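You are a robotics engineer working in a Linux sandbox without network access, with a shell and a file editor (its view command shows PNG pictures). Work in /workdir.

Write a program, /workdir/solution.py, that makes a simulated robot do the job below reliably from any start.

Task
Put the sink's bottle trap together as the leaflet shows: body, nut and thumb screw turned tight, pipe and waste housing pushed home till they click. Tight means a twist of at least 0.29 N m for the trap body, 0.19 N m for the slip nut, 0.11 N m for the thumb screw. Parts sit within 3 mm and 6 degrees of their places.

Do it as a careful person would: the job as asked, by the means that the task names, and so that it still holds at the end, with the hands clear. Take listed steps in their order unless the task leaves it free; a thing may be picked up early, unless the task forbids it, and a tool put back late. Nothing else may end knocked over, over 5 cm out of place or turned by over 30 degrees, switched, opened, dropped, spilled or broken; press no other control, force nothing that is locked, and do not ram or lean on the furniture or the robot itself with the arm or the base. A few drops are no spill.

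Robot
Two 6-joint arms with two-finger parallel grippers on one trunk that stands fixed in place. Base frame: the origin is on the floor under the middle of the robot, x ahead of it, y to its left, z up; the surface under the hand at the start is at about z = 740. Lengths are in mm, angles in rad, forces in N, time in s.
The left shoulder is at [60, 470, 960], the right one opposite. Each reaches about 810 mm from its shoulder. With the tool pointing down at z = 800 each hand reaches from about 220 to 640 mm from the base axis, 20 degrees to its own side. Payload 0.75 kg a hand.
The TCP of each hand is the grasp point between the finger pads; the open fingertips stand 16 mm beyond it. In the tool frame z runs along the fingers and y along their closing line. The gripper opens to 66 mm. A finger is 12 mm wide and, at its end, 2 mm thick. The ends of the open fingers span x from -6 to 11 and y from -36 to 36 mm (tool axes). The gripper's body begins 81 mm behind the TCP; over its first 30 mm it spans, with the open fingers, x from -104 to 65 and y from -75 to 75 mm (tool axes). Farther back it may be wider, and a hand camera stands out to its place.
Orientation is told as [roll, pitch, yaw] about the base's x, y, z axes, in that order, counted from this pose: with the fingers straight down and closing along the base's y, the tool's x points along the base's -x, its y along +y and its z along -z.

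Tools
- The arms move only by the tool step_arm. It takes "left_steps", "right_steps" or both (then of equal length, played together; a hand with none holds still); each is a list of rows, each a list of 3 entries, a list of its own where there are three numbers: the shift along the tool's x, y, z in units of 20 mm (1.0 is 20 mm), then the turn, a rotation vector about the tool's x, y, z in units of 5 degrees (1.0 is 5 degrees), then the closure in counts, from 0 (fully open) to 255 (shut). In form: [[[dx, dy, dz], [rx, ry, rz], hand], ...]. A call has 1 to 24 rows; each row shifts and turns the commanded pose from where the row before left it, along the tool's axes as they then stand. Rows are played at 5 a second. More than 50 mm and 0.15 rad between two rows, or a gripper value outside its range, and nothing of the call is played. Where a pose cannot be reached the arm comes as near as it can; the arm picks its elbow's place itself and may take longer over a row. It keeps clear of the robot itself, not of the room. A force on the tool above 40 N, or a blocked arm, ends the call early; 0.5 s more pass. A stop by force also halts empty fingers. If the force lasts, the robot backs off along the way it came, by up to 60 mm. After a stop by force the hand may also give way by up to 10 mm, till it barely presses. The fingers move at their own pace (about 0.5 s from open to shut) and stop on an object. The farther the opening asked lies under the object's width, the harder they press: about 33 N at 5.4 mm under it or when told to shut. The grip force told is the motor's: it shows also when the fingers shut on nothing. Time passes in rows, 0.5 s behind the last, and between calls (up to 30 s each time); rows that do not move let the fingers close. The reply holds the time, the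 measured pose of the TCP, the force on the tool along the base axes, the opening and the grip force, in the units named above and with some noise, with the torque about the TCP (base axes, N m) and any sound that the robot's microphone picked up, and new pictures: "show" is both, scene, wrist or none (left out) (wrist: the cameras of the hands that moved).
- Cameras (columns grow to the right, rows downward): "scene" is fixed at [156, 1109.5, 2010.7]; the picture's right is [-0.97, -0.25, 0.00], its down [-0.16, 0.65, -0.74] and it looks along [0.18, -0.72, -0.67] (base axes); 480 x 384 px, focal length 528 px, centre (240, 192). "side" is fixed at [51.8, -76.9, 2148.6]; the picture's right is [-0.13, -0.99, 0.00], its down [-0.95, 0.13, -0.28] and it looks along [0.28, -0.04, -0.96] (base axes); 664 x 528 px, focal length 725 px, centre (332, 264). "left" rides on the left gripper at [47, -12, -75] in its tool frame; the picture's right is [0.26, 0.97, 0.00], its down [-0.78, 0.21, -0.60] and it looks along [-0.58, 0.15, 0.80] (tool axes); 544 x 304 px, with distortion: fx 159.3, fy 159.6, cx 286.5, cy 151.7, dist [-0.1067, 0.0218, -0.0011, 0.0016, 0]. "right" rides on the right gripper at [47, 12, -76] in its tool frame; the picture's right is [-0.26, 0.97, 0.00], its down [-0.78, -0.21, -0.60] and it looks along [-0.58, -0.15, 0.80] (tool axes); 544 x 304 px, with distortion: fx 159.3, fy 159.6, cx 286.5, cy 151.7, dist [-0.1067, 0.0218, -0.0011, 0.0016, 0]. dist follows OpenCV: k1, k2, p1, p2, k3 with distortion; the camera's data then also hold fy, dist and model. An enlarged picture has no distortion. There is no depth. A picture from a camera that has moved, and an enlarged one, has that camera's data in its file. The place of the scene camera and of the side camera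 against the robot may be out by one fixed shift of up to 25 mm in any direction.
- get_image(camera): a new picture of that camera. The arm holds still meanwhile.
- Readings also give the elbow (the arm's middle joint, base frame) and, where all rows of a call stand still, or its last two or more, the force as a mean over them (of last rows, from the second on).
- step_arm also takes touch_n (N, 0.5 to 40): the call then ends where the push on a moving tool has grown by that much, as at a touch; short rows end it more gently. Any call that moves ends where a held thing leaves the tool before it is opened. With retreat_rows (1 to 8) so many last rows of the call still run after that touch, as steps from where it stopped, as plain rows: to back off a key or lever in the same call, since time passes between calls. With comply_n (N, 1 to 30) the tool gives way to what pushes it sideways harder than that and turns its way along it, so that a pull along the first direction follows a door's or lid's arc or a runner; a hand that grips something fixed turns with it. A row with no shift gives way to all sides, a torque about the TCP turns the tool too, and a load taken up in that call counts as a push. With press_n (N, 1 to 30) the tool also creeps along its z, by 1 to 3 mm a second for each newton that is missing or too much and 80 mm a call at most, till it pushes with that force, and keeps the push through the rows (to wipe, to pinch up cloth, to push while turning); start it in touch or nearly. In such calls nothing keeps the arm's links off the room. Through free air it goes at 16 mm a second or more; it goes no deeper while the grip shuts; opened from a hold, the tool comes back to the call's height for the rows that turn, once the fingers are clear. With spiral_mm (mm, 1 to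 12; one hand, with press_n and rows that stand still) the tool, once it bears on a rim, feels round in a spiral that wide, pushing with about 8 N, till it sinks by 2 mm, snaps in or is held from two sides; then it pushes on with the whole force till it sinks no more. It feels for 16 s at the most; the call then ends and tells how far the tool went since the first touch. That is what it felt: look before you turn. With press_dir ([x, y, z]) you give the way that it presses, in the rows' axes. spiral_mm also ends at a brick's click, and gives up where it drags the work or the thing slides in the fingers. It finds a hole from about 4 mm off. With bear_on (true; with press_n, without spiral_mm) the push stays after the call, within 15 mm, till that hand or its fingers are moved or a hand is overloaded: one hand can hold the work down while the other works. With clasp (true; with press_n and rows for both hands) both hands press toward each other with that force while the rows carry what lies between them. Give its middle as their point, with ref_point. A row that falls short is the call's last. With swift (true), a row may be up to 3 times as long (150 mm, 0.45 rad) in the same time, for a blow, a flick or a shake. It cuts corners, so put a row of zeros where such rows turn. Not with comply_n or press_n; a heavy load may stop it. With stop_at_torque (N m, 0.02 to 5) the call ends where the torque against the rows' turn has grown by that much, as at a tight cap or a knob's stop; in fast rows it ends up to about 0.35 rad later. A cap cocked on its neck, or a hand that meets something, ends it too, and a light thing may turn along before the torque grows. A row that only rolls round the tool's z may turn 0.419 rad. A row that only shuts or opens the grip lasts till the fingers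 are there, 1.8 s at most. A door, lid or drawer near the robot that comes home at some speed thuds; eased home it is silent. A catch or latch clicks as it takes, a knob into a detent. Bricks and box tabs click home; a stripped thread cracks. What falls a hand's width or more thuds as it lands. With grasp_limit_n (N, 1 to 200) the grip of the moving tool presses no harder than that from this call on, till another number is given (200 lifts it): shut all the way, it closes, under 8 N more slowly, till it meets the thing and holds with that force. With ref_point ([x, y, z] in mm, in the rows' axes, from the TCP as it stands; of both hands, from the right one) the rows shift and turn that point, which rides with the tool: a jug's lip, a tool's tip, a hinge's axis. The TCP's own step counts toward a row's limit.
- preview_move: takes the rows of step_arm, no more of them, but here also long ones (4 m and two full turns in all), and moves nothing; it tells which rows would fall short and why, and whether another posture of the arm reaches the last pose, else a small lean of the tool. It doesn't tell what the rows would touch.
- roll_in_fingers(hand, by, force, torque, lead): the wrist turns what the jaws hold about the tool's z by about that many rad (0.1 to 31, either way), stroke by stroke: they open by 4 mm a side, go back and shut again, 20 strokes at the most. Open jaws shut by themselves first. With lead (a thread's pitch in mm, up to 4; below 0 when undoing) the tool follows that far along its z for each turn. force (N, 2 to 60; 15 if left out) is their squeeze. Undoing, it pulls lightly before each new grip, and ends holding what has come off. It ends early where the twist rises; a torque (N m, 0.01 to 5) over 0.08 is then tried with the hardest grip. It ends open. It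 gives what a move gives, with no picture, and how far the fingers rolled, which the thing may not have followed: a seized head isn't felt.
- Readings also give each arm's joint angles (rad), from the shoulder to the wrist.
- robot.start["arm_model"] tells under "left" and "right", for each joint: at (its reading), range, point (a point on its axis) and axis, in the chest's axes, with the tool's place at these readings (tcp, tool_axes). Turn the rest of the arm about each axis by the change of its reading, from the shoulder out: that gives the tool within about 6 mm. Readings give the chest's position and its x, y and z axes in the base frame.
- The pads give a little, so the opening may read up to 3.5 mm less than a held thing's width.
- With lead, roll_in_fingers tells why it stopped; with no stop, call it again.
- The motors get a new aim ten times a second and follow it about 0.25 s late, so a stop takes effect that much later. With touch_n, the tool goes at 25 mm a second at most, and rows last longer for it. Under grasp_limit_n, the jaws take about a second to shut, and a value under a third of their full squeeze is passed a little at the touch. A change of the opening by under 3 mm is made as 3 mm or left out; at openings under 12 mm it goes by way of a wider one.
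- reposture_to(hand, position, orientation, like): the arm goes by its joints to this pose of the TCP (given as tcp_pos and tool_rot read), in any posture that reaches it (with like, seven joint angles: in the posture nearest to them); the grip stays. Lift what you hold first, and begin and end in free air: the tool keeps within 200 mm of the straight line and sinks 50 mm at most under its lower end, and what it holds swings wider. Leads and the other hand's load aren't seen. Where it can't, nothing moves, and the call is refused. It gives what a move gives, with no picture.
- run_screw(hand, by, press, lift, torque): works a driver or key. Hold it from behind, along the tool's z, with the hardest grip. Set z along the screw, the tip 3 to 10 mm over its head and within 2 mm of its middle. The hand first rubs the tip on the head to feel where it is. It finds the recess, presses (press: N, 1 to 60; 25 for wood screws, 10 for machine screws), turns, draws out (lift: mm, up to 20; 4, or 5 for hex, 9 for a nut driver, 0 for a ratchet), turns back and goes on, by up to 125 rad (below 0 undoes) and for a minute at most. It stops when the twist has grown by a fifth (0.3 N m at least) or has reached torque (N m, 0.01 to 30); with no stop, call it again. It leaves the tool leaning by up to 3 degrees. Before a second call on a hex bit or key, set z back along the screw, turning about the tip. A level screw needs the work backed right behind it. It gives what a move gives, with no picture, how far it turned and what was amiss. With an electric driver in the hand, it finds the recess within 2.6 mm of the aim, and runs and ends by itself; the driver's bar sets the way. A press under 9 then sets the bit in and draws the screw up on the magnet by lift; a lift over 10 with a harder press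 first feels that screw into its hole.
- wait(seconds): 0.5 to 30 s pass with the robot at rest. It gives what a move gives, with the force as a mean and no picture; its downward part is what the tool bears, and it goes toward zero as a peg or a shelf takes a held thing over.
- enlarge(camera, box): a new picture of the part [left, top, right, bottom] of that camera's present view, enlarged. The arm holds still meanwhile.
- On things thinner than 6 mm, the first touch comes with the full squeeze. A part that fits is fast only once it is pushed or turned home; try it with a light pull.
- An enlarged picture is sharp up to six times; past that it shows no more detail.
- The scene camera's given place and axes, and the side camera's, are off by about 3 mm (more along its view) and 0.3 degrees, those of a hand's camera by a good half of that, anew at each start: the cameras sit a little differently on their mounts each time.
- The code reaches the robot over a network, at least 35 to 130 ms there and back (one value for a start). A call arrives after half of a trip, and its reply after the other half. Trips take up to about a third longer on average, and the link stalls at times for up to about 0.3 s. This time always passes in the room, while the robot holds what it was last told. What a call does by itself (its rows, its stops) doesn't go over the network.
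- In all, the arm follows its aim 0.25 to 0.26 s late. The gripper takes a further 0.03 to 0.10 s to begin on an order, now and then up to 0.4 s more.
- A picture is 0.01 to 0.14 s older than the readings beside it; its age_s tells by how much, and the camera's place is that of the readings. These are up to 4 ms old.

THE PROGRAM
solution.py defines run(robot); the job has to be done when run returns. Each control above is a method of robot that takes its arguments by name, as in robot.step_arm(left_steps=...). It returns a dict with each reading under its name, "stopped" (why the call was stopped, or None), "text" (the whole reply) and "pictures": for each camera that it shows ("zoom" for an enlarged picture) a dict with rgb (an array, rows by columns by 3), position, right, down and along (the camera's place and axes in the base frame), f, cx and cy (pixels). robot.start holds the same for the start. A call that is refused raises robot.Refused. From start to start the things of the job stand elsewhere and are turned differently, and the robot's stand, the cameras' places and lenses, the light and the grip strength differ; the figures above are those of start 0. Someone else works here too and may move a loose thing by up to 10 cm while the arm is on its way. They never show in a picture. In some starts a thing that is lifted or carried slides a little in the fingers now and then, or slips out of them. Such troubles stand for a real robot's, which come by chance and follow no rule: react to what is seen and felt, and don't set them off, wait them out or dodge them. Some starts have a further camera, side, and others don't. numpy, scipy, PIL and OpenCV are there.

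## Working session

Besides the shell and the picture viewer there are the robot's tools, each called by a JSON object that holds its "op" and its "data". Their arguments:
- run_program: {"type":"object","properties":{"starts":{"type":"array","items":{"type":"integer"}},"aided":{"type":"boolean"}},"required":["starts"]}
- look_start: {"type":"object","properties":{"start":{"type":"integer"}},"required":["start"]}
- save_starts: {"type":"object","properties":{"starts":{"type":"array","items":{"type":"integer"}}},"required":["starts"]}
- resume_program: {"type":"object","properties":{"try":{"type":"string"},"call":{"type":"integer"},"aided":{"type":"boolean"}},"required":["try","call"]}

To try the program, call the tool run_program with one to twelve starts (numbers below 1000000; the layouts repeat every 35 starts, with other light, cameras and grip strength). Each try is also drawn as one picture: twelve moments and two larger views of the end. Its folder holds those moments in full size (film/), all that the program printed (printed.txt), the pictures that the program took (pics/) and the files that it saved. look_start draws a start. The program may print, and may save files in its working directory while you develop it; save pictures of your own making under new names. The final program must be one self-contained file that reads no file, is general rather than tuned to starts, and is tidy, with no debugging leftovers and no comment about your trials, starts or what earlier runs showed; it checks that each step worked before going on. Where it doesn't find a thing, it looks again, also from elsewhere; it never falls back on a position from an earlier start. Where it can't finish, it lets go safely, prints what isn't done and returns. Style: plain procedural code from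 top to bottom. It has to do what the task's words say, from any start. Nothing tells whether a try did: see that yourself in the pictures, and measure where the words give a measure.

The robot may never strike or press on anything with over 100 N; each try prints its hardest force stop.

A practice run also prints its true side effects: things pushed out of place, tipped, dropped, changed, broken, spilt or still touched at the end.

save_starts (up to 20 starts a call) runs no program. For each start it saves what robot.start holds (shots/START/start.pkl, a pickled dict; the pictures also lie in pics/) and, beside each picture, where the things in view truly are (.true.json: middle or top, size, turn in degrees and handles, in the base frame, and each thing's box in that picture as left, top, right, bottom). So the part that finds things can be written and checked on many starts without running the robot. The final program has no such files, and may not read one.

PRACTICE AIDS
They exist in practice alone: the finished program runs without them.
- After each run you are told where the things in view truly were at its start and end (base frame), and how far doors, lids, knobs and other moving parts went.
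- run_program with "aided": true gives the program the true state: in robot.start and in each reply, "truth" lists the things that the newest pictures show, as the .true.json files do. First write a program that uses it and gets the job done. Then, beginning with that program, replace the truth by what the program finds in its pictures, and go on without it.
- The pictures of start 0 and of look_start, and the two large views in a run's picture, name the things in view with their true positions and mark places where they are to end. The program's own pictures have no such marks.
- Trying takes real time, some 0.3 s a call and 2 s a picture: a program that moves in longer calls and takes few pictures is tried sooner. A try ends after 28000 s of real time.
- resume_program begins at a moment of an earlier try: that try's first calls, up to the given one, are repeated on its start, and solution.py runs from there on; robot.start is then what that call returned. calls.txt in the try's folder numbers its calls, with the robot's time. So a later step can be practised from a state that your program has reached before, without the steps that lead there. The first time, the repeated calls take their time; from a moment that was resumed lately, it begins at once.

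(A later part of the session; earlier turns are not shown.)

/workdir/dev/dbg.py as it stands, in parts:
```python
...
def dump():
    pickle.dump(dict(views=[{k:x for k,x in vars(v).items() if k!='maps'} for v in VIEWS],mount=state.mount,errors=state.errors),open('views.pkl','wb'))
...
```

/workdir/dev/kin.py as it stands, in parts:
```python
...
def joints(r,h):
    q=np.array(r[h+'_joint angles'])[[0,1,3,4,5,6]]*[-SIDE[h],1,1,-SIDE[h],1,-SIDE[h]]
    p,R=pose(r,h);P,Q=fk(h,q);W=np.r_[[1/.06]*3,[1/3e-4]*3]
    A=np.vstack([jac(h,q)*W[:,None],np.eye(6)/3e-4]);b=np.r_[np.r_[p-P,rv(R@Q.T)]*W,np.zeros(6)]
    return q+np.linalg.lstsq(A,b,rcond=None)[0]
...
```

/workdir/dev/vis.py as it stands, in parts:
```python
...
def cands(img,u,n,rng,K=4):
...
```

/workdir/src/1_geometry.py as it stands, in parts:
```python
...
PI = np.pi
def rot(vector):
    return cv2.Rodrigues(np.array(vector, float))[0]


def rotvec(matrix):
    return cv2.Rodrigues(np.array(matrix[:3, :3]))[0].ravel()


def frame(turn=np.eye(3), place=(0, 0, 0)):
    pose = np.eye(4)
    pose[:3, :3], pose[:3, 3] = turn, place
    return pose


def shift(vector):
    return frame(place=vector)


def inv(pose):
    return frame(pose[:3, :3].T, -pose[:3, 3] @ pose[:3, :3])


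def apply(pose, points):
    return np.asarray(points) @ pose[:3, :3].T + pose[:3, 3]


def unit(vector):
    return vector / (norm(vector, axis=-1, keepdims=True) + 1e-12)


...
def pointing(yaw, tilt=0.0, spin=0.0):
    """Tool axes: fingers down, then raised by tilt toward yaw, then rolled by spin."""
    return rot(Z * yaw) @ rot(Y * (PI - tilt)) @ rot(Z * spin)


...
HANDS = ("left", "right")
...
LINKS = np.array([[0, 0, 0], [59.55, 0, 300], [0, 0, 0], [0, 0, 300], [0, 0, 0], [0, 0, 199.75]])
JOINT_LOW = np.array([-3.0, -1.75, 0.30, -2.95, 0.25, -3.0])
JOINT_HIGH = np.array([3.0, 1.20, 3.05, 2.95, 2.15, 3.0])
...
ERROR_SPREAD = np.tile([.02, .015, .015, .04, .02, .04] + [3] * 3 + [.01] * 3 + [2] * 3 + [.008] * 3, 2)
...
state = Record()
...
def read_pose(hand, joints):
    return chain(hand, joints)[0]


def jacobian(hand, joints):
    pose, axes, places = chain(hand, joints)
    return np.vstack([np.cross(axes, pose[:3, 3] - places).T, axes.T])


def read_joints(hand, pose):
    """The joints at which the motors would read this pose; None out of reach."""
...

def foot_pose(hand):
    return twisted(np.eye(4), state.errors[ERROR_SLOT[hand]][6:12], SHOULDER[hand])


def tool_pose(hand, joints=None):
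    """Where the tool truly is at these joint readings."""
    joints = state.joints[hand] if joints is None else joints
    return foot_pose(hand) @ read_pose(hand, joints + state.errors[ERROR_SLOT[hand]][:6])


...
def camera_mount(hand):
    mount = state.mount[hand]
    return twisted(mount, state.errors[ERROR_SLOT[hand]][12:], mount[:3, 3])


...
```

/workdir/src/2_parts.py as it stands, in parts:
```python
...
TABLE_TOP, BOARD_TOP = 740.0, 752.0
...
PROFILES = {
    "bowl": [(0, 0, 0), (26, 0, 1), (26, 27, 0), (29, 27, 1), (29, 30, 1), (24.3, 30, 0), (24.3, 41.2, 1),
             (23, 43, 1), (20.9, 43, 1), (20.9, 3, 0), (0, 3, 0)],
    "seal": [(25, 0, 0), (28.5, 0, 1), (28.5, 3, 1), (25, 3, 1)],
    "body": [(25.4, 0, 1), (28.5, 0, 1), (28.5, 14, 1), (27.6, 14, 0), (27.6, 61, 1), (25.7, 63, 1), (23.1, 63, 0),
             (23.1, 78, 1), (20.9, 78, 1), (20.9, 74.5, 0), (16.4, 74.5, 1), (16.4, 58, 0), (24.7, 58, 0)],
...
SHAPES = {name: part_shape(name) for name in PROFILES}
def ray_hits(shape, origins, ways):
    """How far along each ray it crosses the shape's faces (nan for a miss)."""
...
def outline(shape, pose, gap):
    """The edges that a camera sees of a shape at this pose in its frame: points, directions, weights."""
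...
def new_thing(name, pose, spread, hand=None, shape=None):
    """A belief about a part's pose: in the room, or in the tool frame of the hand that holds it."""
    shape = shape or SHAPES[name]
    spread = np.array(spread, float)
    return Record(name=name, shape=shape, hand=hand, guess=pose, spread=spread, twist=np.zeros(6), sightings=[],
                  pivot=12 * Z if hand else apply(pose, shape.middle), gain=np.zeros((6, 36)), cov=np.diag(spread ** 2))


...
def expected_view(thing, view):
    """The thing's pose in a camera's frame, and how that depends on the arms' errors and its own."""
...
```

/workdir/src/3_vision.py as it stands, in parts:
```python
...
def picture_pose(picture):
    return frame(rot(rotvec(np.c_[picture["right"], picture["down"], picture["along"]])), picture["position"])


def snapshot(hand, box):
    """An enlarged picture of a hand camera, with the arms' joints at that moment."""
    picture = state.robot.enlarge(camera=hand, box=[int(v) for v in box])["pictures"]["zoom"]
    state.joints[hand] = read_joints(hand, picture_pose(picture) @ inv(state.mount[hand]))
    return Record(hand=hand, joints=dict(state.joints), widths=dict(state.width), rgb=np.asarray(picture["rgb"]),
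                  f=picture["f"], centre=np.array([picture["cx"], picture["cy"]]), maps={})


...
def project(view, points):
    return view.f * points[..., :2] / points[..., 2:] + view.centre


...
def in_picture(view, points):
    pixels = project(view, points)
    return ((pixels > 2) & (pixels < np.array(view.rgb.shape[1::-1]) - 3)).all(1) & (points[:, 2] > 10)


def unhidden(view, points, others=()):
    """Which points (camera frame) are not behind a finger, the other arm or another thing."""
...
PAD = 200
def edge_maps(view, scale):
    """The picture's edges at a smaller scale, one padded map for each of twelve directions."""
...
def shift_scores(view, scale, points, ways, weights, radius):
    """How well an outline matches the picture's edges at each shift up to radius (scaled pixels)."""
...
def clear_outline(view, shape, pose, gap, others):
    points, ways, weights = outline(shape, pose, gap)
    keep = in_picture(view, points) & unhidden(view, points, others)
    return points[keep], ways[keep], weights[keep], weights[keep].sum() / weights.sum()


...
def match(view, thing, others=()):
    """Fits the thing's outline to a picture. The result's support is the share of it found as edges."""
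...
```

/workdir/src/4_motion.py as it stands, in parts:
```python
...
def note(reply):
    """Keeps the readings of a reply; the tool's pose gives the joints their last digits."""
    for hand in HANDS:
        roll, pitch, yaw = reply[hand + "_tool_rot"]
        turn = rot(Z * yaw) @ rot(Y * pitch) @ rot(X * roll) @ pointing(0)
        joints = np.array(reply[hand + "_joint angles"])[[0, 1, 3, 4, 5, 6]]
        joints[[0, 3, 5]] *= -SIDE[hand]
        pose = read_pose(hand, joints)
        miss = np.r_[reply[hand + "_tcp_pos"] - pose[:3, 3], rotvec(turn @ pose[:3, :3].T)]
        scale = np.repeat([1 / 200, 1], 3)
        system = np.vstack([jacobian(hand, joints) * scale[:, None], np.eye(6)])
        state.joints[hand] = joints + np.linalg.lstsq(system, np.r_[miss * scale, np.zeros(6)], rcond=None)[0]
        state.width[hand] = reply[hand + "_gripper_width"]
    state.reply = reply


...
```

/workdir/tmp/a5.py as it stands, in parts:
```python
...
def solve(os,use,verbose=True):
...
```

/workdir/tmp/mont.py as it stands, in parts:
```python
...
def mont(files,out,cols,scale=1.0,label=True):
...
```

View /workdir/tmp/m1.png

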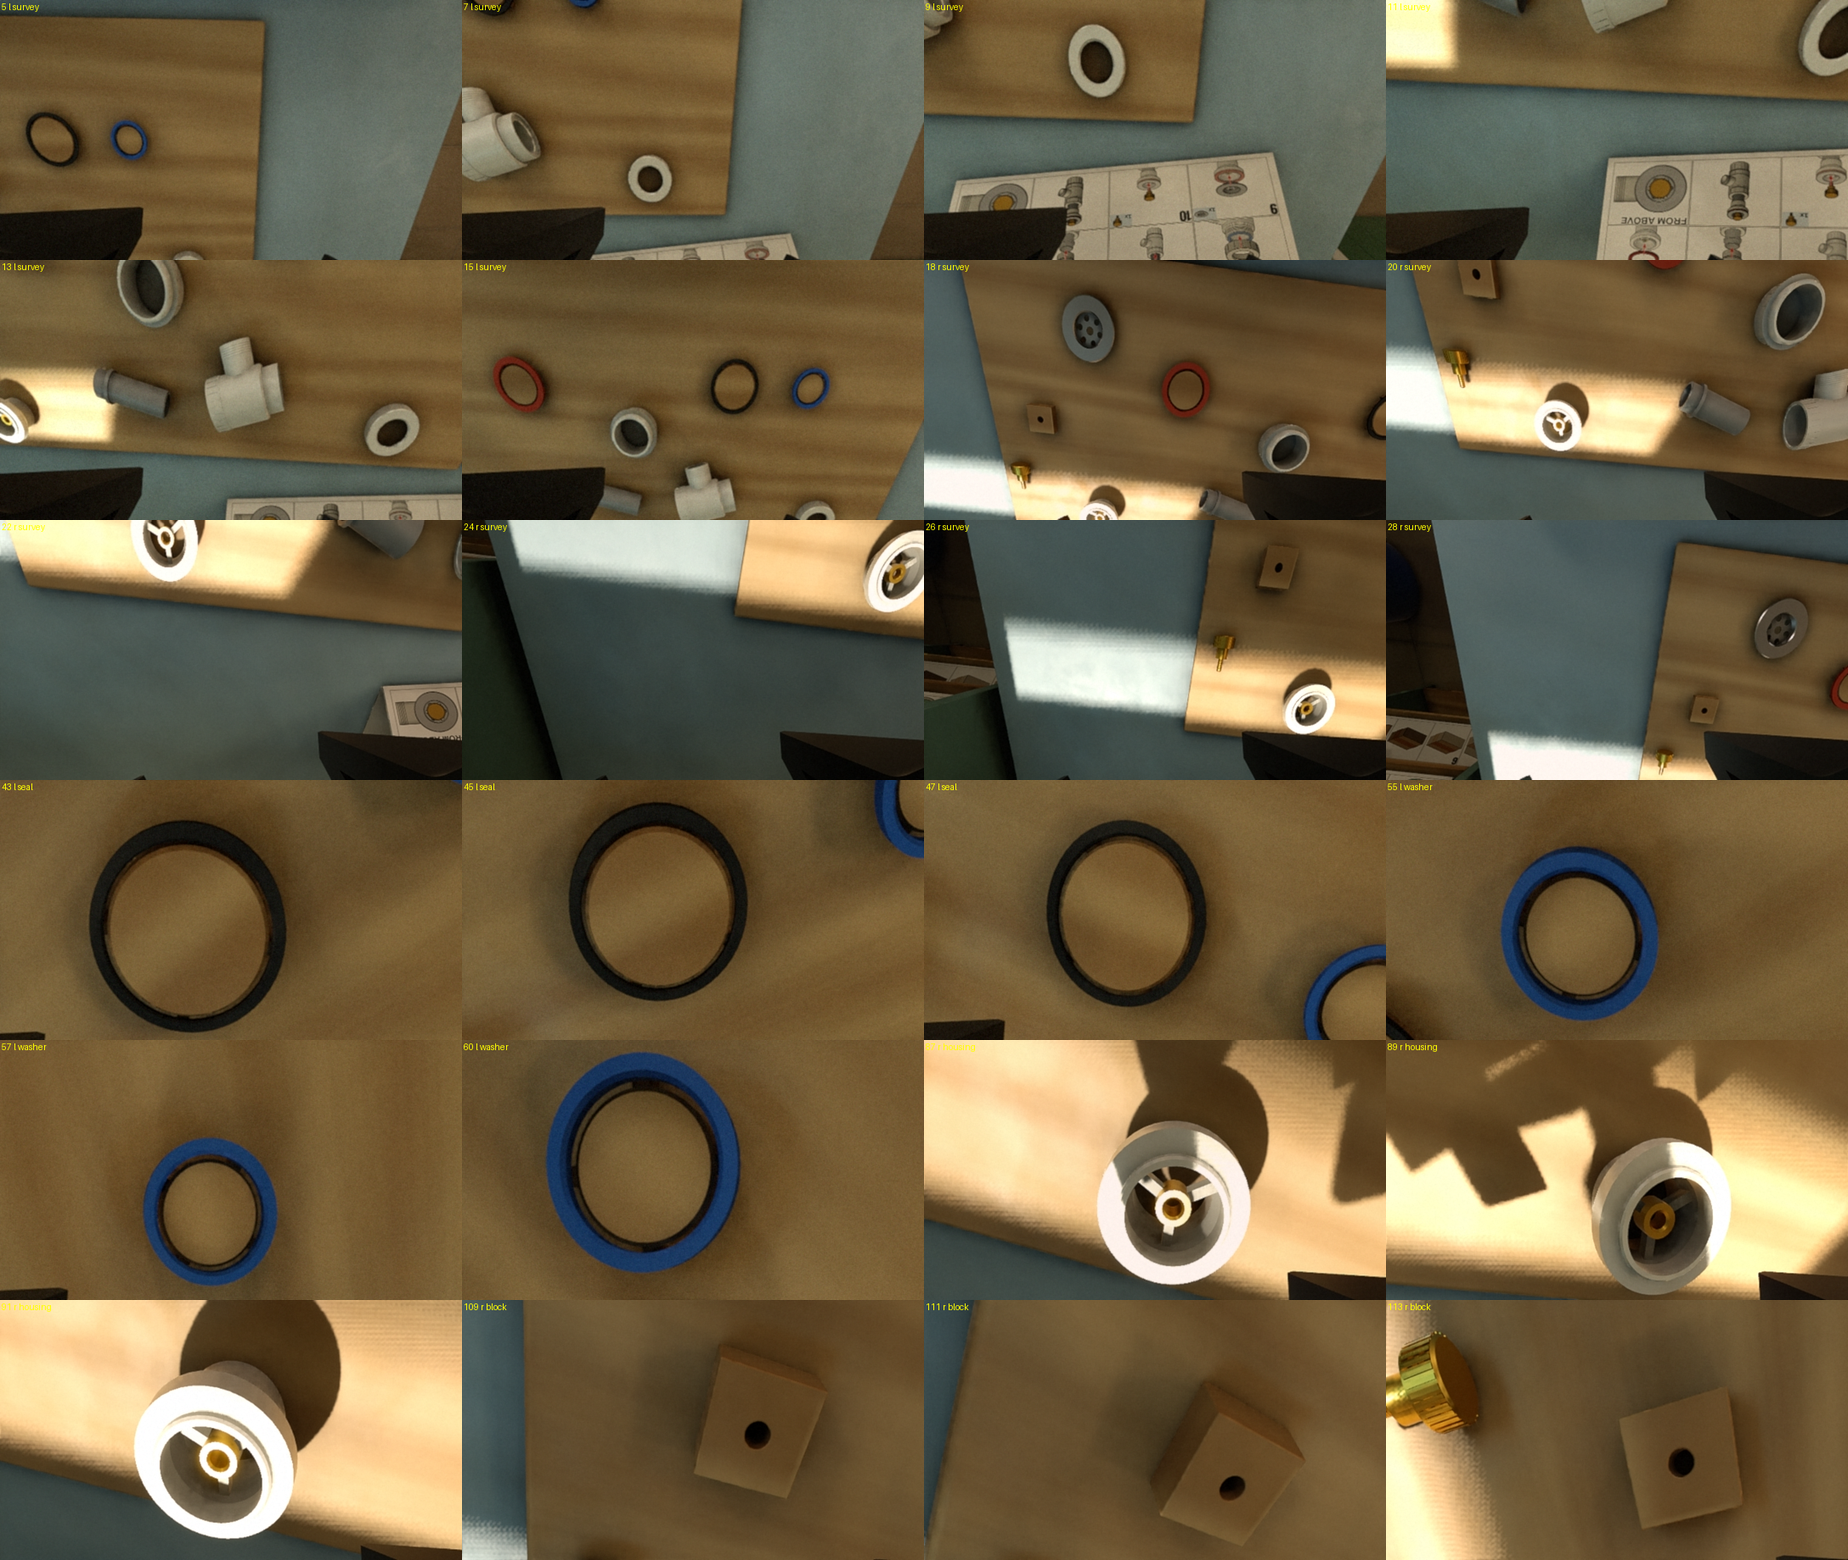

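{"op": "run_program", "data": {"starts": [4,7,8,12,16,17], "aided": true}}

```text
start 4: the program ran to its end; ended at 183 s after 110 calls; force stops 0; side effects: none; picture: runs/014_start4/film.png
truly, at the start (base frame, mm): trap bowl middle [388.0, -85.0, 773.0], turned 127.0 degrees; bowl seal middle [383.0, 30.0, 763.0], turned -91.0 degrees; pipe washer middle [384.0, 120.0, 765.0], turned -91.0 degrees; waste gasket middle [381.0, -230.0, 764.0], turned -91.0 degrees; waste strainer middle [391.0, -487.0, 755.0], turned 168.0 degrees; trap body middle [522.0, -4.0, 777.0], turned -162.0 degrees; slip nut middle [421.0, 197.0, 761.0], turned 7.0 degrees; inlet pipe middle [527.0, -155.0, 770.0], turned 135.0 degrees; waste housing middle [545.0, -349.0, 771.0], turned -13.0 degrees; thumb screw middle [460.0, -445.0, 764.0], turned 166.0 degrees; trap board middle [442.0, -101.0, 754.0], turned -91.0 degrees; trap leaflet middle [766.0, 60.0, 873.0], turned -89.0 degrees
truly, at the end (base frame, mm): trap bowl middle [388.0, -85.0, 773.0], turned 127.0 degrees; bowl seal middle [383.0, 30.0, 763.0], turned -91.0 degrees; pipe washer middle [384.0, 120.0, 765.0], turned -91.0 degrees; waste gasket middle [381.0, -230.0, 764.0], turned -91.0 degrees; waste strainer middle [391.0, -487.0, 755.0], turned 168.0 degrees; trap body middle [522.0, -4.0, 777.0], turned -162.0 degrees; slip nut middle [421.0, 197.0, 761.0], turned 7.0 degrees; inlet pipe middle [527.0, -155.0, 770.0], turned 135.0 degrees; waste housing middle [545.0, -349.0, 771.0], turned -13.0 degrees; thumb screw middle [460.0, -445.0, 764.0], turned 166.0 degrees

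start 7: the program ran to its end; ended at 191 s after 112 calls; force stops 0; side effects: none; picture: runs/014_start7/film.png
truly, at the start (base frame, mm): trap bowl middle [405.0, -5.0, 773.0], turned 68.0 degrees; bowl seal middle [395.0, 115.0, 763.0], turned -91.0 degrees; pipe washer middle [396.0, 205.0, 765.0], turned -91.0 degrees; waste gasket middle [390.0, -145.0, 764.0], turned -91.0 degrees; waste strainer middle [388.0, -425.0, 746.0], turned -2.0 degrees; trap body middle [568.0, 114.0, 777.0], turned -161.0 degrees; slip nut middle [550.0, 334.0, 761.0], turned 143.0 degrees; inlet pipe middle [572.0, -74.0, 770.0], turned 126.0 degrees; waste housing middle [537.0, -267.0, 771.0], turned -96.0 degrees; thumb screw middle [515.0, -341.0, 764.0], turned -128.0 degrees; trap board middle [452.0, -16.0, 754.0], turned -91.0 degrees
truly, at the end (base frame, mm): trap bowl middle [405.0, -5.0, 773.0], turned 68.0 degrees; bowl seal middle [395.0, 115.0, 763.0], turned -91.0 degrees; pipe washer middle [396.0, 205.0, 765.0], turned -91.0 degrees; waste gasket middle [390.0, -145.0, 764.0], turned -91.0 degrees; waste strainer middle [388.0, -425.0, 746.0], turned -2.0 degrees; trap body middle [568.0, 114.0, 777.0], turned -161.0 degrees; slip nut middle [550.0, 334.0, 761.0], turned 143.0 degrees; inlet pipe middle [572.0, -74.0, 770.0], turned 126.0 degrees; waste housing middle [537.0, -267.0, 771.0], turned -96.0 degrees; thumb screw middle [515.0, -341.0, 764.0], turned -128.0 degrees

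start 8: the program ran to its end; ended at 201 s after 114 calls; force stops 0; side effects: none; picture: runs/014_start8/film.png
truly, at the start (base frame, mm): trap bowl middle [434.0, -14.0, 773.0], turned -167.0 degrees; bowl seal middle [385.0, 164.0, 763.0], turned -90.0 degrees; pipe washer middle [385.0, 254.0, 765.0], turned -90.0 degrees; waste gasket middle [384.0, -96.0, 764.0], turned -90.0 degrees; waste strainer middle [518.0, -277.0, 758.0], turned 25.0 degrees; trap body middle [558.0, 146.0, 777.0], turned 110.0 degrees; slip nut middle [392.0, 343.0, 761.0], turned -164.0 degrees; inlet pipe middle [581.0, -93.0, 770.0], turned 97.0 degrees; waste housing middle [334.0, -281.0, 771.0], turned 172.0 degrees; thumb screw middle [331.0, -204.0, 764.0], turned -61.0 degrees; trap board middle [444.0, 34.0, 754.0], turned -90.0 degrees
truly, at the end (base frame, mm): trap bowl middle [434.0, -14.0, 773.0], turned -167.0 degrees; bowl seal middle [385.0, 164.0, 763.0], turned -90.0 degrees; pipe washer middle [385.0, 254.0, 765.0], turned -90.0 degrees; waste gasket middle [384.0, -96.0, 764.0], turned -90.0 degrees; waste strainer middle [518.0, -277.0, 758.0], turned 25.0 degrees; trap body middle [558.0, 146.0, 777.0], turned 110.0 degrees; slip nut middle [392.0, 343.0, 761.0], turned -164.0 degrees; inlet pipe middle [581.0, -93.0, 770.0], turned 97.0 degrees; waste housing middle [334.0, -281.0, 771.0], turned 172.0 degrees; thumb screw middle [331.0, -204.0, 764.0], turned -61.0 degrees

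start 12: the program ran to its end; ended at 163 s after 101 calls; force stops 0; side effects: none; picture: runs/014_start12/film.png
truly, at the start (base frame, mm): trap bowl middle [436.0, -169.0, 773.0], turned -139.0 degrees; bowl seal middle [436.0, -31.0, 763.0], turned -89.0 degrees; pipe washer middle [433.0, 59.0, 765.0], turned -89.0 degrees; waste gasket middle [442.0, -291.0, 764.0], turned -89.0 degrees; waste strainer middle [407.0, -398.0, 758.0], turned -33.0 degrees; trap body middle [637.0, -23.0, 777.0], turned 57.0 degrees; slip nut middle [482.0, 206.0, 761.0], turned 128.0 degrees; inlet pipe middle [601.0, -192.0, 770.0], turned 154.0 degrees; waste housing middle [556.0, -420.0, 771.0], turned -162.0 degrees; thumb screw middle [536.0, -506.0, 764.0], turned -162.0 degrees; trap board middle [499.0, -160.0, 754.0], turned -89.0 degrees
truly, at the end (base frame, mm): trap bowl middle [436.0, -169.0, 773.0], turned -139.0 degrees; bowl seal middle [436.0, -31.0, 763.0], turned -89.0 degrees; pipe washer middle [433.0, 59.0, 765.0], turned -89.0 degrees; waste gasket middle [442.0, -291.0, 764.0], turned -89.0 degrees; waste strainer middle [407.0, -398.0, 758.0], turned -33.0 degrees; trap body middle [637.0, -23.0, 777.0], turned 57.0 degrees; slip nut middle [482.0, 206.0, 761.0], turned 128.0 degrees; inlet pipe middle [601.0, -192.0, 770.0], turned 154.0 degrees; waste housing middle [556.0, -420.0, 771.0], turned -162.0 degrees; thumb screw middle [536.0, -506.0, 764.0], turned -162.0 degrees

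start 16: the program crashed; ended at 14 s after 9 calls; force stops 0; side effects: none; picture: runs/014_start16/film.png
truly, at the start (base frame, mm): trap bowl middle [449.0, 37.0, 773.0], turned 116.0 degrees; bowl seal middle [404.0, 146.0, 763.0], turned -89.0 degrees; pipe washer middle [403.0, 236.0, 765.0], turned -89.0 degrees; waste gasket middle [410.0, -114.0, 764.0], turned -89.0 degrees; waste strainer middle [540.0, -288.0, 758.0], turned -101.0 degrees; trap body middle [541.0, 12.0, 777.0], turned 110.0 degrees; slip nut middle [468.0, 326.0, 761.0], turned 43.0 degrees; inlet pipe middle [628.0, 118.0, 768.0], turned -96.0 degrees; waste housing middle [629.0, -208.0, 771.0], turned -54.0 degrees; thumb screw middle [453.0, -354.0, 764.0], turned 99.0 degrees; trap board middle [467.0, 17.0, 754.0], turned -89.0 degrees
truly, at the end (base frame, mm): trap bowl middle [449.0, 37.0, 773.0], turned 116.0 degrees; bowl seal middle [404.0, 146.0, 763.0], turned -89.0 degrees; pipe washer middle [403.0, 236.0, 765.0], turned -89.0 degrees; waste gasket middle [410.0, -114.0, 764.0], turned -89.0 degrees; waste strainer middle [540.0, -288.0, 758.0], turned -101.0 degrees; trap body middle [541.0, 12.0, 777.0], turned 110.0 degrees; slip nut middle [468.0, 326.0, 761.0], turned 43.0 degrees; inlet pipe middle [628.0, 118.0, 768.0], turned -96.0 degrees; waste housing middle [629.0, -208.0, 771.0], turned -54.0 degrees; thumb screw middle [453.0, -354.0, 764.0], turned 99.0 degrees; trap leaflet middle [761.0, 293.0, 873.0], turned -89.0 degrees
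Traceback (most recent call last):
  File "solution.py", line 813, in run
    v=overview(h,np.array([x,y]))
  File "solution.py", line 766, in overview
    travel(hand, joints)
    ~~~~~~^^^^^^^^^^^^^^
  File "solution.py", line 715, in travel
    path = find_path(hand, goal) if clearance(hand, goal) >= min(20, clearance(hand, goal, spare=["arm"])) else None
           ~~~~~~~~~^^^^^^^^^^^^
  File "solution.py", line 697, in find_path
    ends = [(tool_pose(hand, joints)[:3, 3], clearance(hand, joints, spare=spare)) for joints in (start, goal)]
             ~~~~~~~~~^^^^^^^^^^^^^^
  File "solution.py", line 147, in tool_pose
    return foot_pose(hand) @ read_pose(hand, joints + state.errors[ERROR_SLOT[hand]][:6])
                                             ~~~~~~~^~~~~~~~~~~~~~~~~~~~~~~~~~~~~~~~~~~~
TypeError: unsupported operand type(s) for +: 'NoneType' and 'float'

start 17: the program ran to its end; ended at 189 s after 111 calls; force stops 0; side effects: none; picture: runs/014_start17/film.png
truly, at the start (base frame, mm): trap bowl middle [390.0, -91.0, 773.0], turned 112.0 degrees; bowl seal middle [331.0, 13.0, 763.0], turned -91.0 degrees; pipe washer middle [332.0, 103.0, 765.0], turned -91.0 degrees; waste gasket middle [328.0, -247.0, 764.0], turned -91.0 degrees; waste strainer middle [297.0, -376.0, 758.0], turned 38.0 degrees; trap body middle [480.0, 104.0, 777.0], turned 69.0 degrees; slip nut middle [446.0, 242.0, 761.0], turned -94.0 degrees; inlet pipe middle [474.0, -206.0, 770.0], turned -156.0 degrees; waste housing middle [445.0, -397.0, 771.0], turned 91.0 degrees; thumb screw middle [352.0, -474.0, 764.0], turned 177.0 degrees; trap board middle [389.0, -118.0, 754.0], turned -91.0 degrees; trap leaflet middle [762.0, 41.0, 873.0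], turned -102.0 degrees
truly, at the end (base frame, mm): trap bowl middle [390.0, -91.0, 773.0], turned 112.0 degrees; bowl seal middle [331.0, 13.0, 763.0], turned -91.0 degrees; pipe washer middle [332.0, 103.0, 765.0], turned -91.0 degrees; waste gasket middle [328.0, -247.0, 764.0], turned -91.0 degrees; waste strainer middle [297.0, -376.0, 758.0], turned 38.0 degrees; trap body middle [480.0, 104.0, 777.0], turned 69.0 degrees; slip nut middle [446.0, 242.0, 761.0], turned -94.0 degrees; inlet pipe middle [474.0, -206.0, 770.0], turned -156.0 degrees; waste housing middle [445.0, -397.0, 771.0], turned 91.0 degrees; thumb screw middle [352.0, -474.0, 764.0], turned 177.0 degrees
```

```bash
cd /workdir && python - <<'E'
import re
p='src/1_geometry.py';s=open(p).read()
s=s.replace("-1.75, 0.30,","-1.75, 0.42,")
s=s.replace('''def foot_pose(hand):''','''def joints_near(hand, joints, pose, hold):
    """The joints that read this pose, found from close ones; hold weighs keeping to those."""
    now, scale = read_pose(hand, joints), np.repeat([1 / 200, 1], 3)
    miss = np.r_[pose[:3, 3] - now[:3, 3], rotvec(pose @ inv(now))] * scale
    system = np.vstack([jacobian(hand, joints) * scale[:, None], hold * np.eye(6)])
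    return joints + np.linalg.lstsq(system, np.r_[miss, np.zeros(6)], rcond=None)[0]


def foot_pose(hand):''')
open(p,'w').write(s)
p='src/3_vision.py';s=open(p).read()
s=s.replace("read_joints(hand, picture_pose(picture) @ inv(state.mount[hand]))","joints_near(hand, state.joints[hand], picture_pose(picture) @ inv(state.mount[hand]), .03)")
open(p,'w').write(s)
p='src/4_motion.py';s=open(p).read()
a=s.index('        pose = read_pose(hand, joints)\n        miss');b=s.index('        state.width[hand] = reply')
s=s[:a]+'        state.joints[hand] = joints_near(hand, joints, frame(turn, reply[hand + "_tcp_pos"]), 1)\n'+s[b:]
open(p,'w').write(s)
E
cat > src/3b_finding.py <<'E'
# ---------------------------------------------------------------- finding parts in a picture

# The leans of its axis (degrees) at which a part comes to rest; the first is how it is laid out.
RESTS = {"bowl": (0, 180, 84), "seal": (0,), "body": (91, 0, 180), "washer": (0,), "nut": (0, 180, 90),
         "pipe": (87.4, 0, 180), "housing": (0, 180, 72, 90), "gasket": (0,), "strainer": (0, 180, 38, 160),
         "screw": (90, 180, 68), "block": (0,)}
RINGS = ("seal", "washer", "gasket")
PEG_HEIGHT = 10.0


def resting_poses(name, shape, leans, level):
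    """The part's poses at rest over the origin, in steps of yaw."""
    for lean in np.radians(leans):
        lying = np.sin(lean) > .1
        steps = int(shape.size * np.sin(lean)) if lying else 36 if name == "block" else 1
        for roll in (1.31, -1.31) if lying and shape.hull[:, 0].max() > 40 else (0,):
            for yaw in np.arange(9 if name == "block" else steps) * 2 * PI / steps:
                turn = rot(Z * yaw) @ rot(Y * lean) @ rot(Z * roll)
                yield frame(turn, np.r_[-(turn @ shape.middle)[:2], level - (shape.hull @ turn[2]).min()])


def from_above(view):
    """The picture redrawn as if its camera looked straight down, at one pixel to the mm."""
    camera = tool_pose(view.hand, view.joints[view.hand]) @ camera_mount(view.hand)
    above = frame(pointing(0), camera[:3, 3])
    height = camera[2, 3] - BOARD_TOP - 15
    lens = np.array([[view.f, 0, view.centre[0]], [0, view.f, view.centre[1]], [0, 0, 1]])
    warp = np.diag([height, height, 1]) @ (inv(above) @ camera)[:3, :3] @ np.linalg.inv(lens)
    rows, columns = view.rgb.shape[:2]
    corners = np.array([[0, 0, 1], [columns, 0, 1], [0, rows, 1], [columns, rows, 1]]) @ warp.T
    corners = np.clip(corners[:, :2] / np.maximum(corners[:, 2:], .05), -520, 520)
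    low = corners.min(0)
    warp = np.array([[1, 0, -low[0]], [0, 1, -low[1]], [0, 0, 1]]) @ warp
    rgb = cv2.warpPerspective(view.rgb, warp, (np.ptp(corners, axis=0) + 9).astype(int).tolist(),
                              borderMode=cv2.BORDER_REPLICATE)
    return Record(rgb=rgb, f=height, centre=-low, maps={}, pose=above, to_view=inv(camera) @ above)


def busy_spots(view, top):
    """Places on the table where edges of many directions meet, as they do on a part."""
    maps = np.maximum(edge_maps(top, .7)[:, PAD:-PAD, PAD:-PAD], 0)
    busy = np.sort([cv2.GaussianBlur(m, (0, 0), 13) for m in maps], axis=0)[:8].mean(0)
    rows, columns = np.nonzero((busy == cv2.dilate(busy, np.ones((25, 25)))) & (busy > .0025))
    points = np.c_[np.c_[columns, rows] / .7 - top.centre, np.full(len(rows), top.f)]
    seen = apply(top.to_view, points)
    spots = apply(top.pose, points)[in_picture(view, seen) & unhidden(view, seen)]
    return spots[(spots[:, 0] > 170) & (spots[:, 0] < 780) & (np.abs(spots[:, 1]) < 680)]


def colour_match(name, view, shape, pose):
    """From 0 to 1: how well the colour inside the outline suits the part."""
    middle = apply(pose, shape.middle)
    grid = np.linspace(-1, 1, 23) * shape.size
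    points = middle + np.array([(x, y, 0) for x in grid for y in grid])
    points = points[in_picture(view, points) & unhidden(view, points)]
    inside = np.isfinite(ray_hits(shape, apply(inv(pose), points), unit(points) @ pose[:3, :3])).any(1)
    if inside.sum() < 5 or inside.all():
        return 0
    pixels = np.round(project(view, points)).astype(int)
    colours = np.log(view.rgb[pixels[:, 1], pixels[:, 0]] + 8.0)
    red, green, blue = np.median(colours[inside], 0)
    state.feat = np.array([red - green, green - blue, green - np.median(colours[~inside, 1])])
    return 1


def candidates(view, wanted):
    """Likely poses in one picture for the wanted parts: {name: (shape, leans, level)}."""
    top = from_above(view)
    spots = busy_spots(view, top)
    found = []
    for name, (shape, leans, level) in wanted.items():
        poses = list(resting_poses(name, shape, leans, level))
        bests = []
        for spot in spots:
            scored = []
            for pose in poses:
                pose = inv(top.pose) @ shift(spot * [1, 1, 0]) @ pose
                scores = shift_scores(top, .7, *outline(shape, pose, shape.size / 10), 22)
                row, column = np.unravel_index(scores.argmax(), scores.shape)
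                scored.append((scores.max(), top.pose @ shift(np.r_[column - 22, row - 22, 0] / .7) @ pose))
            bests += sorted(scored, key=lambda pair: -pair[0])[:1 + len(poses) // 18]
        for score, pose in sorted(bests, key=lambda pair: -pair[0])[:4]:
            if score > .06:
                thing = new_thing(name, pose, [3, 3, .5, .01, .01, .12])
                thing.gain = np.linalg.solve(*expected_view(thing, view)[:0:-1])
                sighting = match(view, thing)
                if sighting.share > .6:
                    pose = top.pose @ inv(top.to_view) @ sighting.pose
                    merit = sighting.support * colour_match(name, view, shape, sighting.pose)
                    found.append(Record(name=name, pose=pose, merit=merit, view=view, score=score, feat=state.feat, share=sighting.share))
    return found


E
mv src/3_vision.py src/3a_vision.py
cat > dev/off.py <<'E'
import glob,sys,os
for f in sorted(glob.glob('/workdir/src/[1-9]*.py'))+['/workdir/dev/dbg.py']: exec(compile(open(f).read(),f,'exec'))
def load(run):
    D=pickle.load(open(f'/workdir/runs/{run}/views.pkl','rb'));V=[Record(maps={},**v) for v in D['views']]
    state.mount=D['mount'];state.errors, state.errors_cov = np.zeros(36), np.diag(ERROR_SPREAD ** 2);state.things, state.sighted = {}, []
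    state.joints=V[0].joints; state.saved=D
    return V
def drawn(v,shape,pose,z=1.5):
    im=cv2.resize(v.rgb,None,fx=z,fy=z,interpolation=cv2.INTER_CUBIC);P=clear_outline(v,shape,pose,1.5,())[0];uv=(project(v,P)+.5)*z-.5
    for u in uv: cv2.circle(im,tuple(np.round(u*16).astype(int).tolist()),10,(0,255,0),-1,cv2.LINE_AA,4)
    lo=np.maximum(uv.min(0)-12,0).astype(int);hi=(uv.max(0)+12).astype(int)
    return im[lo[1]:hi[1],lo[0]:hi[0]]
def sheet(ims,cols,sc=1):
    from PIL import Image
    sys.path.insert(0,'/workdir/tmp');from mont import mont
    if os.path.exists('/workdir/tmp/m1.png'): os.remove('/workdir/tmp/m1.png')
    mont([Image.fromarray(np.ascontiguousarray(i)) for i in ims],'/workdir/tmp/m1.png',cols,sc)
E
cat > tmp/c1.py <<'E'
exec(open('/workdir/dev/off.py').read())
for run in sys.argv[1:]:
    V=load(run);T=V[-1].truth;C=[];t0=time.time()
    for v in V:
        if v.tag=='survey':
            print(len(busy_spots(v,from_above(v))),end=' ')
            C+=candidates(v,{n:(SHAPES[n],RESTS[n][:1],BOARD_TOP+10*(n in RINGS)) for n in PROFILES});v.maps={}
    print(run,time.time()-t0)
    for n in PROFILES:
        cs=sorted([c for c in C if c.name==n],key=lambda c:-c.merit)
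        for c in cs:
            m=apply(c.pose,SHAPES[n].middle);d,k=min((norm(m[:2]-T[k]['centre'][:2]),k) for k in PROFILES);c.at=k if d<42 else '-'
        f=lambda c:f'{c.at[:4]:4} {c.merit:.2f}/{c.score:.2f} {c.feat}'
        print(f'{n:8}',' | '.join(f(c) for c in [c for c in cs if c.at==n][:2]),' ## ',' | '.join(f(c) for c in [c for c in cs if c.at!=n][:2]))
    for c in C: c.view=V.index(c.view) if 0 else c.view.call
    pickle.dump(C,open(f'/workdir/runs/{run}/cands.pkl','wb'))
E
export OMP_NUM_THREADS=1 OPENBLAS_NUM_THREADS=1; python tmp/c1.py 013_start1 > tmp/o1 2>&1 & python tmp/c1.py 014_start8; wait; cat tmp/o1
```

```text
10 10 12 12 14 12 10 7 5 7 9 11 014_start8 51.56187677383423
bowl     bowl 0.58/0.36 [ 0.06  0.18 -0.66] | bowl 0.53/0.35 [ 0.08  0.16 -0.63]  ##  seal 0.65/0.49 [ 0.24  0.47 -0.02] | seal 0.65/0.57 [ 0.24  0.46 -0.09]
seal     seal 0.83/0.55 [ 0.05  0.08 -1.18] | seal 0.83/0.60 [ 0.13  0.15 -1.17]  ##  gask 0.65/0.53 [ 0.29  0.12 -0.29] | stra 0.65/0.41 [-0.13  0.    0.32]
body     body 0.77/0.30 [0.01 0.08 0.62] | body 0.77/0.39 [-0.01  0.09  0.62]  ##  -    0.66/0.22 [ 0.05  0.09 -0.53] | -    0.62/0.33 [ 0.14  0.27 -0.31]
washer   wash 0.82/0.68 [-0.51 -0.54 -0.46] | wash 0.81/0.69 [-0.53 -0.48 -0.32]  ##  -    0.84/0.31 [ 0.05  0.14 -0.14] | -    0.66/0.26 [ 0.11  0.15 -0.12]
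nut      nut  0.77/0.66 [-0.02  0.07  1.1 ] | nut  0.77/0.68 [-0.01  0.07  1.43]  ##  stra 0.69/0.60 [-0.24 -0.09  0.96] | bloc 0.69/0.49 [-0.25 -0.08  0.65]
pipe     pipe 0.81/0.29 [-0.06  0.05  0.14] | pipe 0.81/0.22 [-0.05  0.05  0.14]  ##  body 0.61/0.26 [-0.02  0.07  0.44] | body 0.61/0.25 [-0.02  0.07  0.44]
housing  hous 0.73/0.44 [-0.03  0.06  0.93] | hous 0.72/0.38 [-0.03  0.05 -0.2 ]  ##  gask 0.69/0.48 [ 0.51  0.22 -0.41] | gask 0.64/0.44 [ 0.26  0.13 -0.26]
gasket   gask 0.85/0.60 [ 0.56  0.24 -0.44] | gask 0.84/0.53 [ 0.29  0.13 -0.3 ]  ##  seal 0.81/0.58 [ 0.14  0.23 -1.01] | seal 0.78/0.61 [ 0.15  0.18 -1.03]
strainer stra 0.81/0.59 [-0.21 -0.09  0.98] | stra 0.81/0.44 [0.03 0.11 0.34]  ##  nut  0.78/0.59 [-0.01  0.07  0.76] | nut  0.78/0.61 [-0.    0.07  0.85]
screw    scre 0.82/0.23 [ 0.27  1.21 -0.53] | scre 0.82/0.25 [ 0.29  1.28 -0.43]  ##  -    0.71/0.27 [ 0.29  1.01 -0.04] | -    0.70/0.29 [0.29 1.01 0.01]
block    bloc 0.70/0.30 [ 0.29  0.43 -0.78] | bloc 0.66/0.31 [ 0.19  0.38 -0.03]  ##  -    0.74/0.30 [0.   0.26 0.01] | -    0.73/0.28 [0.05 0.22 0.01]
11 10 13 17 12 12 10 10 12 11 8 12 013_start1 54.17095470428467
bowl     bowl 0.76/0.54 [ 0.09  0.19 -0.06] | bowl 0.75/0.54 [0.08 0.25 0.14]  ##  seal 0.68/0.62 [0.3  0.64 0.13] | seal 0.68/0.63 [0.3  0.64 0.13]
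seal     seal 0.75/0.68 [ 0.15  0.45 -1.18] | seal 0.75/0.67 [ 0.15  0.45 -1.18]  ##  -    0.75/0.41 [0.03 0.17 1.07] | bowl 0.69/0.54 [0.05 0.17 0.77]
body     body 0.76/0.25 [0.04 0.18 0.68] | body 0.74/0.29 [0.04 0.17 0.66]  ##  -    0.59/0.22 [ 0.09  0.2  -0.02] | -    0.56/0.24 [-0.15  0.36 -0.13]
washer   wash 0.80/0.69 [-0.43 -0.39 -0.42] | wash 0.77/0.68 [-0.47 -0.44 -0.43]  ##  -    0.74/0.31 [0.09 0.21 0.  ] | -    0.67/0.16 [ 0.09  0.17 -0.09]
nut      nut  0.71/0.62 [0.05 0.19 1.14] | nut  0.68/0.64 [0.06 0.2  0.91]  ##  hous 0.71/0.46 [0.01 0.04 0.71] | seal 0.66/0.49 [ 0.27  0.61 -0.43]
pipe       ##  body 0.65/0.28 [0.05 0.17 0.32] | body 0.65/0.24 [0.04 0.17 0.32]
housing  hous 0.70/0.38 [0.08 0.14 0.12] | hous 0.65/0.47 [0.06 0.08 0.26]  ##  gask 0.70/0.54 [ 0.89  0.47 -0.52] | gask 0.70/0.54 [ 0.89  0.47 -0.52]
gasket   gask 0.85/0.65 [ 1.01  0.5  -0.56] | gask 0.85/0.65 [ 1.01  0.5  -0.56]  ##  bowl 0.73/0.42 [0.09 0.21 0.98] | bowl 0.73/0.56 [0.07 0.18 1.02]
strainer stra 0.78/0.39 [0.14 0.22 0.17] | stra 0.77/0.57 [-0.02  0.1   0.44]  ##  nut  0.78/0.60 [0.06 0.2  0.75] | nut  0.77/0.60 [0.07 0.2  0.74]
screw    scre 0.77/0.18 [ 0.22  1.24 -0.7 ] | scre 0.47/0.24 [-0.18  0.02 -0.08]  ##  -    0.74/0.30 [ 0.4   1.14 -0.2 ] | -    0.72/0.27 [ 0.38  1.17 -0.18]
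block    bloc 0.82/0.30 [0.31 0.65 0.13] | bloc 0.80/0.30 [0.3  0.56 0.1 ]  ##  -    0.83/0.33 [0.28 0.49 0.16] | -    0.79/0.28 [0.28 0.51 0.25]
```

```bash
cd /workdir && python - <<'E'
p='src/3b_finding.py';s=open(p).read()
a=s.index('def colour_match')
s=s[:a]+'''def tints(rgb):
    """Redness and yellowness of colours, free of their brightness."""
    light = np.log(rgb + 8.0)
    return light[..., :2] - light[..., 1:]


def wood_tint(views):
    """The board's tint in a camera, by which that camera's colour cast is allowed for."""
    tint = tints(np.array([view.rgb[::4, ::4] for view in views])).reshape(-1, 2)
    warmth = tint @ [.5, .85]
    return np.median(tint[warmth > np.percentile(warmth, 90) - .2], 0)


def coloured_like(name, hand, rgb):
    """Which of these pixels have the colour of the part, of wood ("block") or of paper."""
    red, yellow = np.moveaxis(tints(rgb) - state.wood[hand], -1, 0)
    cool, crimson = -(1.05 * red + 1.75 * yellow), red - .55 * yellow
    light = np.log(rgb.mean(-1) + 8)
    if name == "seal":
        return (light < np.percentile(light, 65) - .55) & (cool < 1.9) & (crimson < .2)
    if name == "washer":
        return cool > 1.9
    if name == "gasket":
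        return crimson > .17
    if name == "screw":
        return (yellow > .15) & (crimson < -.13)
    if name == "block":
        return np.abs(cool) < .55
    if name == "paper":
        return (np.abs(cool - .95) < .3) & (np.abs(crimson) < .07)
    return (cool > .55) & (cool < 2) & (crimson < .17)


def colour_match(name, view, shape, pose):
    """From 0 to 1: the part's colour inside its outline, none in its bore, and no leaflet round it."""
    middle = apply(pose, shape.middle)
    across = unit(np.cross(middle, X))
    grid = np.linspace(-1.3, 1.3, 27) * shape.size
    points = (middle + grid[:, None, None] * across + grid[:, None] * unit(np.cross(middle, across))).reshape(-1, 3)
    points = points[in_picture(view, points) & unhidden(view, points)]
    inside = np.isfinite(ray_hits(shape, apply(inv(pose), points), unit(points) @ pose[:3, :3])).any(1)
    pixels = np.round(project(view, points)).astype(int)
    sides = ConvexHull(project(view, apply(pose, shape.hull))).equations
    outside = (pixels @ sides[:, :2].T + sides[:, 2]).max(1) > -1
    if inside.sum() < 5 or outside.sum() < 5:
        return 0
    rgb = view.rgb[pixels[:, 1], pixels[:, 0]]
    like = coloured_like(name, view.hand, rgb)
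    bore = ~inside & ~outside
    merit = like[inside].mean() * (1 - .6 * like[bore].sum() / (bore.sum() + 15))
    if name == "block":
        hole = norm(np.cross(unit(points), apply(pose, Z * shape.height)), axis=1).argsort()[:5]
        merit *= np.clip(2 - 2 * rgb[hole].mean() / rgb[inside].mean(), 0, 1)
    return merit * (1 - .8 * coloured_like("paper", view.hand, rgb)[outside].mean())


def candidates(view, wanted):
    """Likely poses in one picture for the wanted parts: {name: (shape, leans, level)}."""
    top = from_above(view)
    spots = busy_spots(view, top)
    found = []
    for name, (shape, leans, level) in wanted.items():
        poses = list(resting_poses(name, shape, leans, level))
        colour = cv2.blur(coloured_like(name, view.hand, top.rgb).astype(np.float32), (70, 70))
        bests = []
        for spot in spots:
            column, row = project(top, apply(inv(top.pose), spot)).astype(int)
            if colour[row, column] < (.15 if shape.size > 40 else .015):
                continue
            scored = []
            for pose in poses:
                pose = inv(top.pose) @ shift(spot * [1, 1, 0]) @ pose
                scores = shift_scores(top, .7, *outline(shape, pose, shape.size / 10), 26)
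                row, column = np.unravel_index(scores.argmax(), scores.shape)
                scored.append((scores.max(), shift(np.r_[column - 26, row - 26, 0] / .7) @ pose))
            for score, pose in sorted(scored, key=lambda pair: -pair[0])[:1 + len(poses) // 18]:
                bests.append((score * colour_match(name, view, shape, top.to_view @ pose), top.pose @ pose))
        for score, pose in sorted(bests, key=lambda pair: -pair[0])[:3 + len(poses) // 18]:
            if score > .03:
                thing = new_thing(name, pose, [3, 3, 6, .03, .03, .12])
                _, by_arms, by_own = expected_view(thing, view)
                thing.gain = np.linalg.solve(by_own, by_arms)
                sighting = match(view, thing)
                if sighting.share > .6:
                    seen = top.pose @ inv(top.to_view) @ sighting.pose
                    sight = apply(seen, shape.middle) - top.pose[:3, 3]
                    seen = shift(sight * (apply(pose, shape.middle) - apply(seen, shape.middle))[2] / sight[2]) @ seen
                    merit = sighting.support ** 2 * colour_match(name, view, shape, sighting.pose) * sighting.share ** .5
                    found.append(Record(name=name, pose=seen, merit=merit, view=view))
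    return found


'''
open(p,'w').write(s)
p='tmp/c1.py';s=open(p).read()
s=s.replace("    for v in V:\n","    state.wood={h:wood_tint([v for v in V if v.tag=='survey' and v.hand==h]) for h in HANDS}\n    for v in V:\n").replace("{c.merit:.2f}/{c.score:.2f} {c.feat}","{c.merit:.2f}").replace("            print(len(busy_spots(v,from_above(v))),end=' ')\n","").replace("print(run,","print(run,state.wood,")
s=s.replace("if c.at!=n][:2]))","if c.at!=n][:2]),end='\\n' if n in('seal','washer','pipe','gasket','screw','block') else '      ')")
open(p,'w').write(s)
E
export OMP_NUM_THREADS=1 OPENBLAS_NUM_THREADS=1; python tmp/c1.py 013_start1 014_start4 014_start7 > tmp/o1 2>&1 & python tmp/c1.py 014_start8 014_start12 014_start17; wait; cat tmp/o1
```

```text
014_start8 {'left': array([0.17, 0.39]), 'right': array([0.17, 0.36])} 49.66001224517822
bowl     bowl 0.18 | bowl 0.15  ##  stra 0.28 | stra 0.25      seal     seal 0.47 | seal 0.44  ##  bowl 0.12 | bloc 0.11
body     body 0.54 | body 0.53  ##  -    0.28 | -    0.27      washer   wash 0.57 | wash 0.56  ##  
nut      nut  0.55 | nut  0.53  ##  hous 0.30 | stra 0.24      pipe     pipe 0.59 | pipe 0.59  ##  body 0.30 | body 0.28
housing  hous 0.38 | hous 0.30  ##  nut  0.22 | nut  0.21      gasket   gask 0.70 | gask 0.39  ##  
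strainer stra 0.54 | stra 0.53  ##  nut  0.39 | nut  0.39      screw    scre 0.48 | scre 0.41  ##  -    0.18 | -    0.17
block      ##  -    0.38 | -    0.36
014_start12 {'left': array([0.25, 0.48]), 'right': array([0.23, 0.47])} 41.19922852516174
bowl     bowl 0.45 | bowl 0.34  ##  hous 0.31 | hous 0.31      seal     seal 0.60 | seal 0.60  ##  bowl 0.14 | bowl 0.13
body     body 0.45 | body 0.45  ##  pipe 0.22 | pipe 0.16      washer   wash 0.50 | wash 0.50  ##  
nut      nut  0.42 | nut  0.41  ##  hous 0.44 | hous 0.42      pipe     pipe 0.64 | pipe 0.64  ##  -    0.24 | body 0.22
housing  hous 0.38 | hous 0.37  ##  bowl 0.30 | bowl 0.19      gasket   gask 0.68 | gask 0.68  ##  
strainer stra 0.58 | stra 0.53  ##  hous 0.47 | hous 0.38      screw    scre 0.47 | scre 0.45  ##  -    0.24 | -    0.19
block    bloc 0.45 | bloc 0.40  ##  bowl 0.08 | nut  0.06
014_start17 {'left': array([0.23, 0.44]), 'right': array([0.2 , 0.42])} 40.209824323654175
bowl     bowl 0.45 | bowl 0.43  ##  hous 0.32 | hous 0.27      seal     seal 0.54 | seal 0.54  ##  body 0.03 | gask 0.00
body     body 0.50 | body 0.50  ##  -    0.18 | -    0.17      washer   wash 0.53 | wash 0.53  ##  
nut      nut  0.51 | nut  0.49  ##  hous 0.39 | hous 0.26      pipe     pipe 0.63 | pipe 0.63  ##  body 0.31 | body 0.28
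housing  hous 0.35 | hous 0.29  ##  bowl 0.21 | stra 0.21      gasket   gask 0.66 | gask 0.66  ##  -    0.06
strainer stra 0.53 | stra 0.52  ##  hous 0.43 | hous 0.43      screw    scre 0.35 | scre 0.14  ##  -    0.16 | -    0.15
block    bloc 0.40  ##  -    0.20 | bowl 0.11
013_start1 {'left': array([0.23, 0.52]), 'right': array([0.24, 0.49])} 53.06295108795166
bowl     bowl 0.52 | bowl 0.41  ##  hous 0.22 | hous 0.22      seal     seal 0.53 | seal 0.53  ##  body 0.10 | body 0.10
body     body 0.51 | body 0.51  ##  -    0.29 | -    0.19      washer   wash 0.50 | wash 0.47  ##  
nut      nut  0.45 | nut  0.42  ##  hous 0.42 | hous 0.33      pipe     pipe 0.59 | pipe 0.53  ##  body 0.30 | body 0.30
housing  hous 0.31 | hous 0.29  ##  bowl 0.24 | bowl 0.21      gasket   gask 0.70 | gask 0.70  ##  -    0.04
strainer stra 0.53 | stra 0.36  ##  hous 0.42 | nut  0.40      screw    scre 0.44 | scre 0.28  ##  -    0.30 | -    0.30
block    bloc 0.44 | bloc 0.40  ##  -    0.43 | -    0.35
014_start4 {'left': array([0.25, 0.45]), 'right': array([0.21, 0.4 ])} 51.45719575881958
bowl     bowl 0.54 | bowl 0.40  ##  hous 0.34 | hous 0.34      seal     seal 0.64 | seal 0.64  ##  body 0.15 | body 0.15
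body     body 0.53 | body 0.53  ##  -    0.26 | -    0.25      washer   wash 0.55 | wash 0.53  ##  
nut      nut  0.53 | nut  0.49  ##  hous 0.37 | hous 0.34      pipe     pipe 0.61 | pipe 0.61  ##  -    0.27 | -    0.24
housing  hous 0.37 | hous 0.35  ##  bowl 0.25 | bowl 0.24      gasket   gask 0.71 | gask 0.67  ##  seal 0.10
strainer stra 0.25 | stra 0.25  ##  hous 0.48 | hous 0.47      screw    scre 0.48 | scre 0.39  ##  -    0.33 | -    0.31
block    bloc 0.47 | bloc 0.46  ##  bowl 0.12 | bowl 0.11
014_start7 {'left': array([0.26, 0.44]), 'right': array([0.24, 0.42])} 49.20746660232544
bowl     bowl 0.54 | bowl 0.37  ##  hous 0.32 | hous 0.31      seal     seal 0.70 | seal 0.70  ##  body 0.09 | -    0.07
body     body 0.48 | body 0.46  ##  -    0.22 | -    0.20      washer   wash 0.47 | wash 0.47  ##  
nut      nut  0.38 | nut  0.36  ##  hous 0.41 | hous 0.39      pipe     pipe 0.60 | pipe 0.59  ##  -    0.28 | stra 0.27
housing  hous 0.47 | hous 0.37  ##  bowl 0.22 | stra 0.22      gasket   gask 0.68 | gask 0.68  ##  
strainer stra 0.57 | stra 0.54  ##  hous 0.41 | hous 0.41      screw    scre 0.40 | scre 0.40  ##  -    0.23 | -    0.18
block    bloc 0.47 | bloc 0.44  ##  -    0.09 | -    0.04
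```

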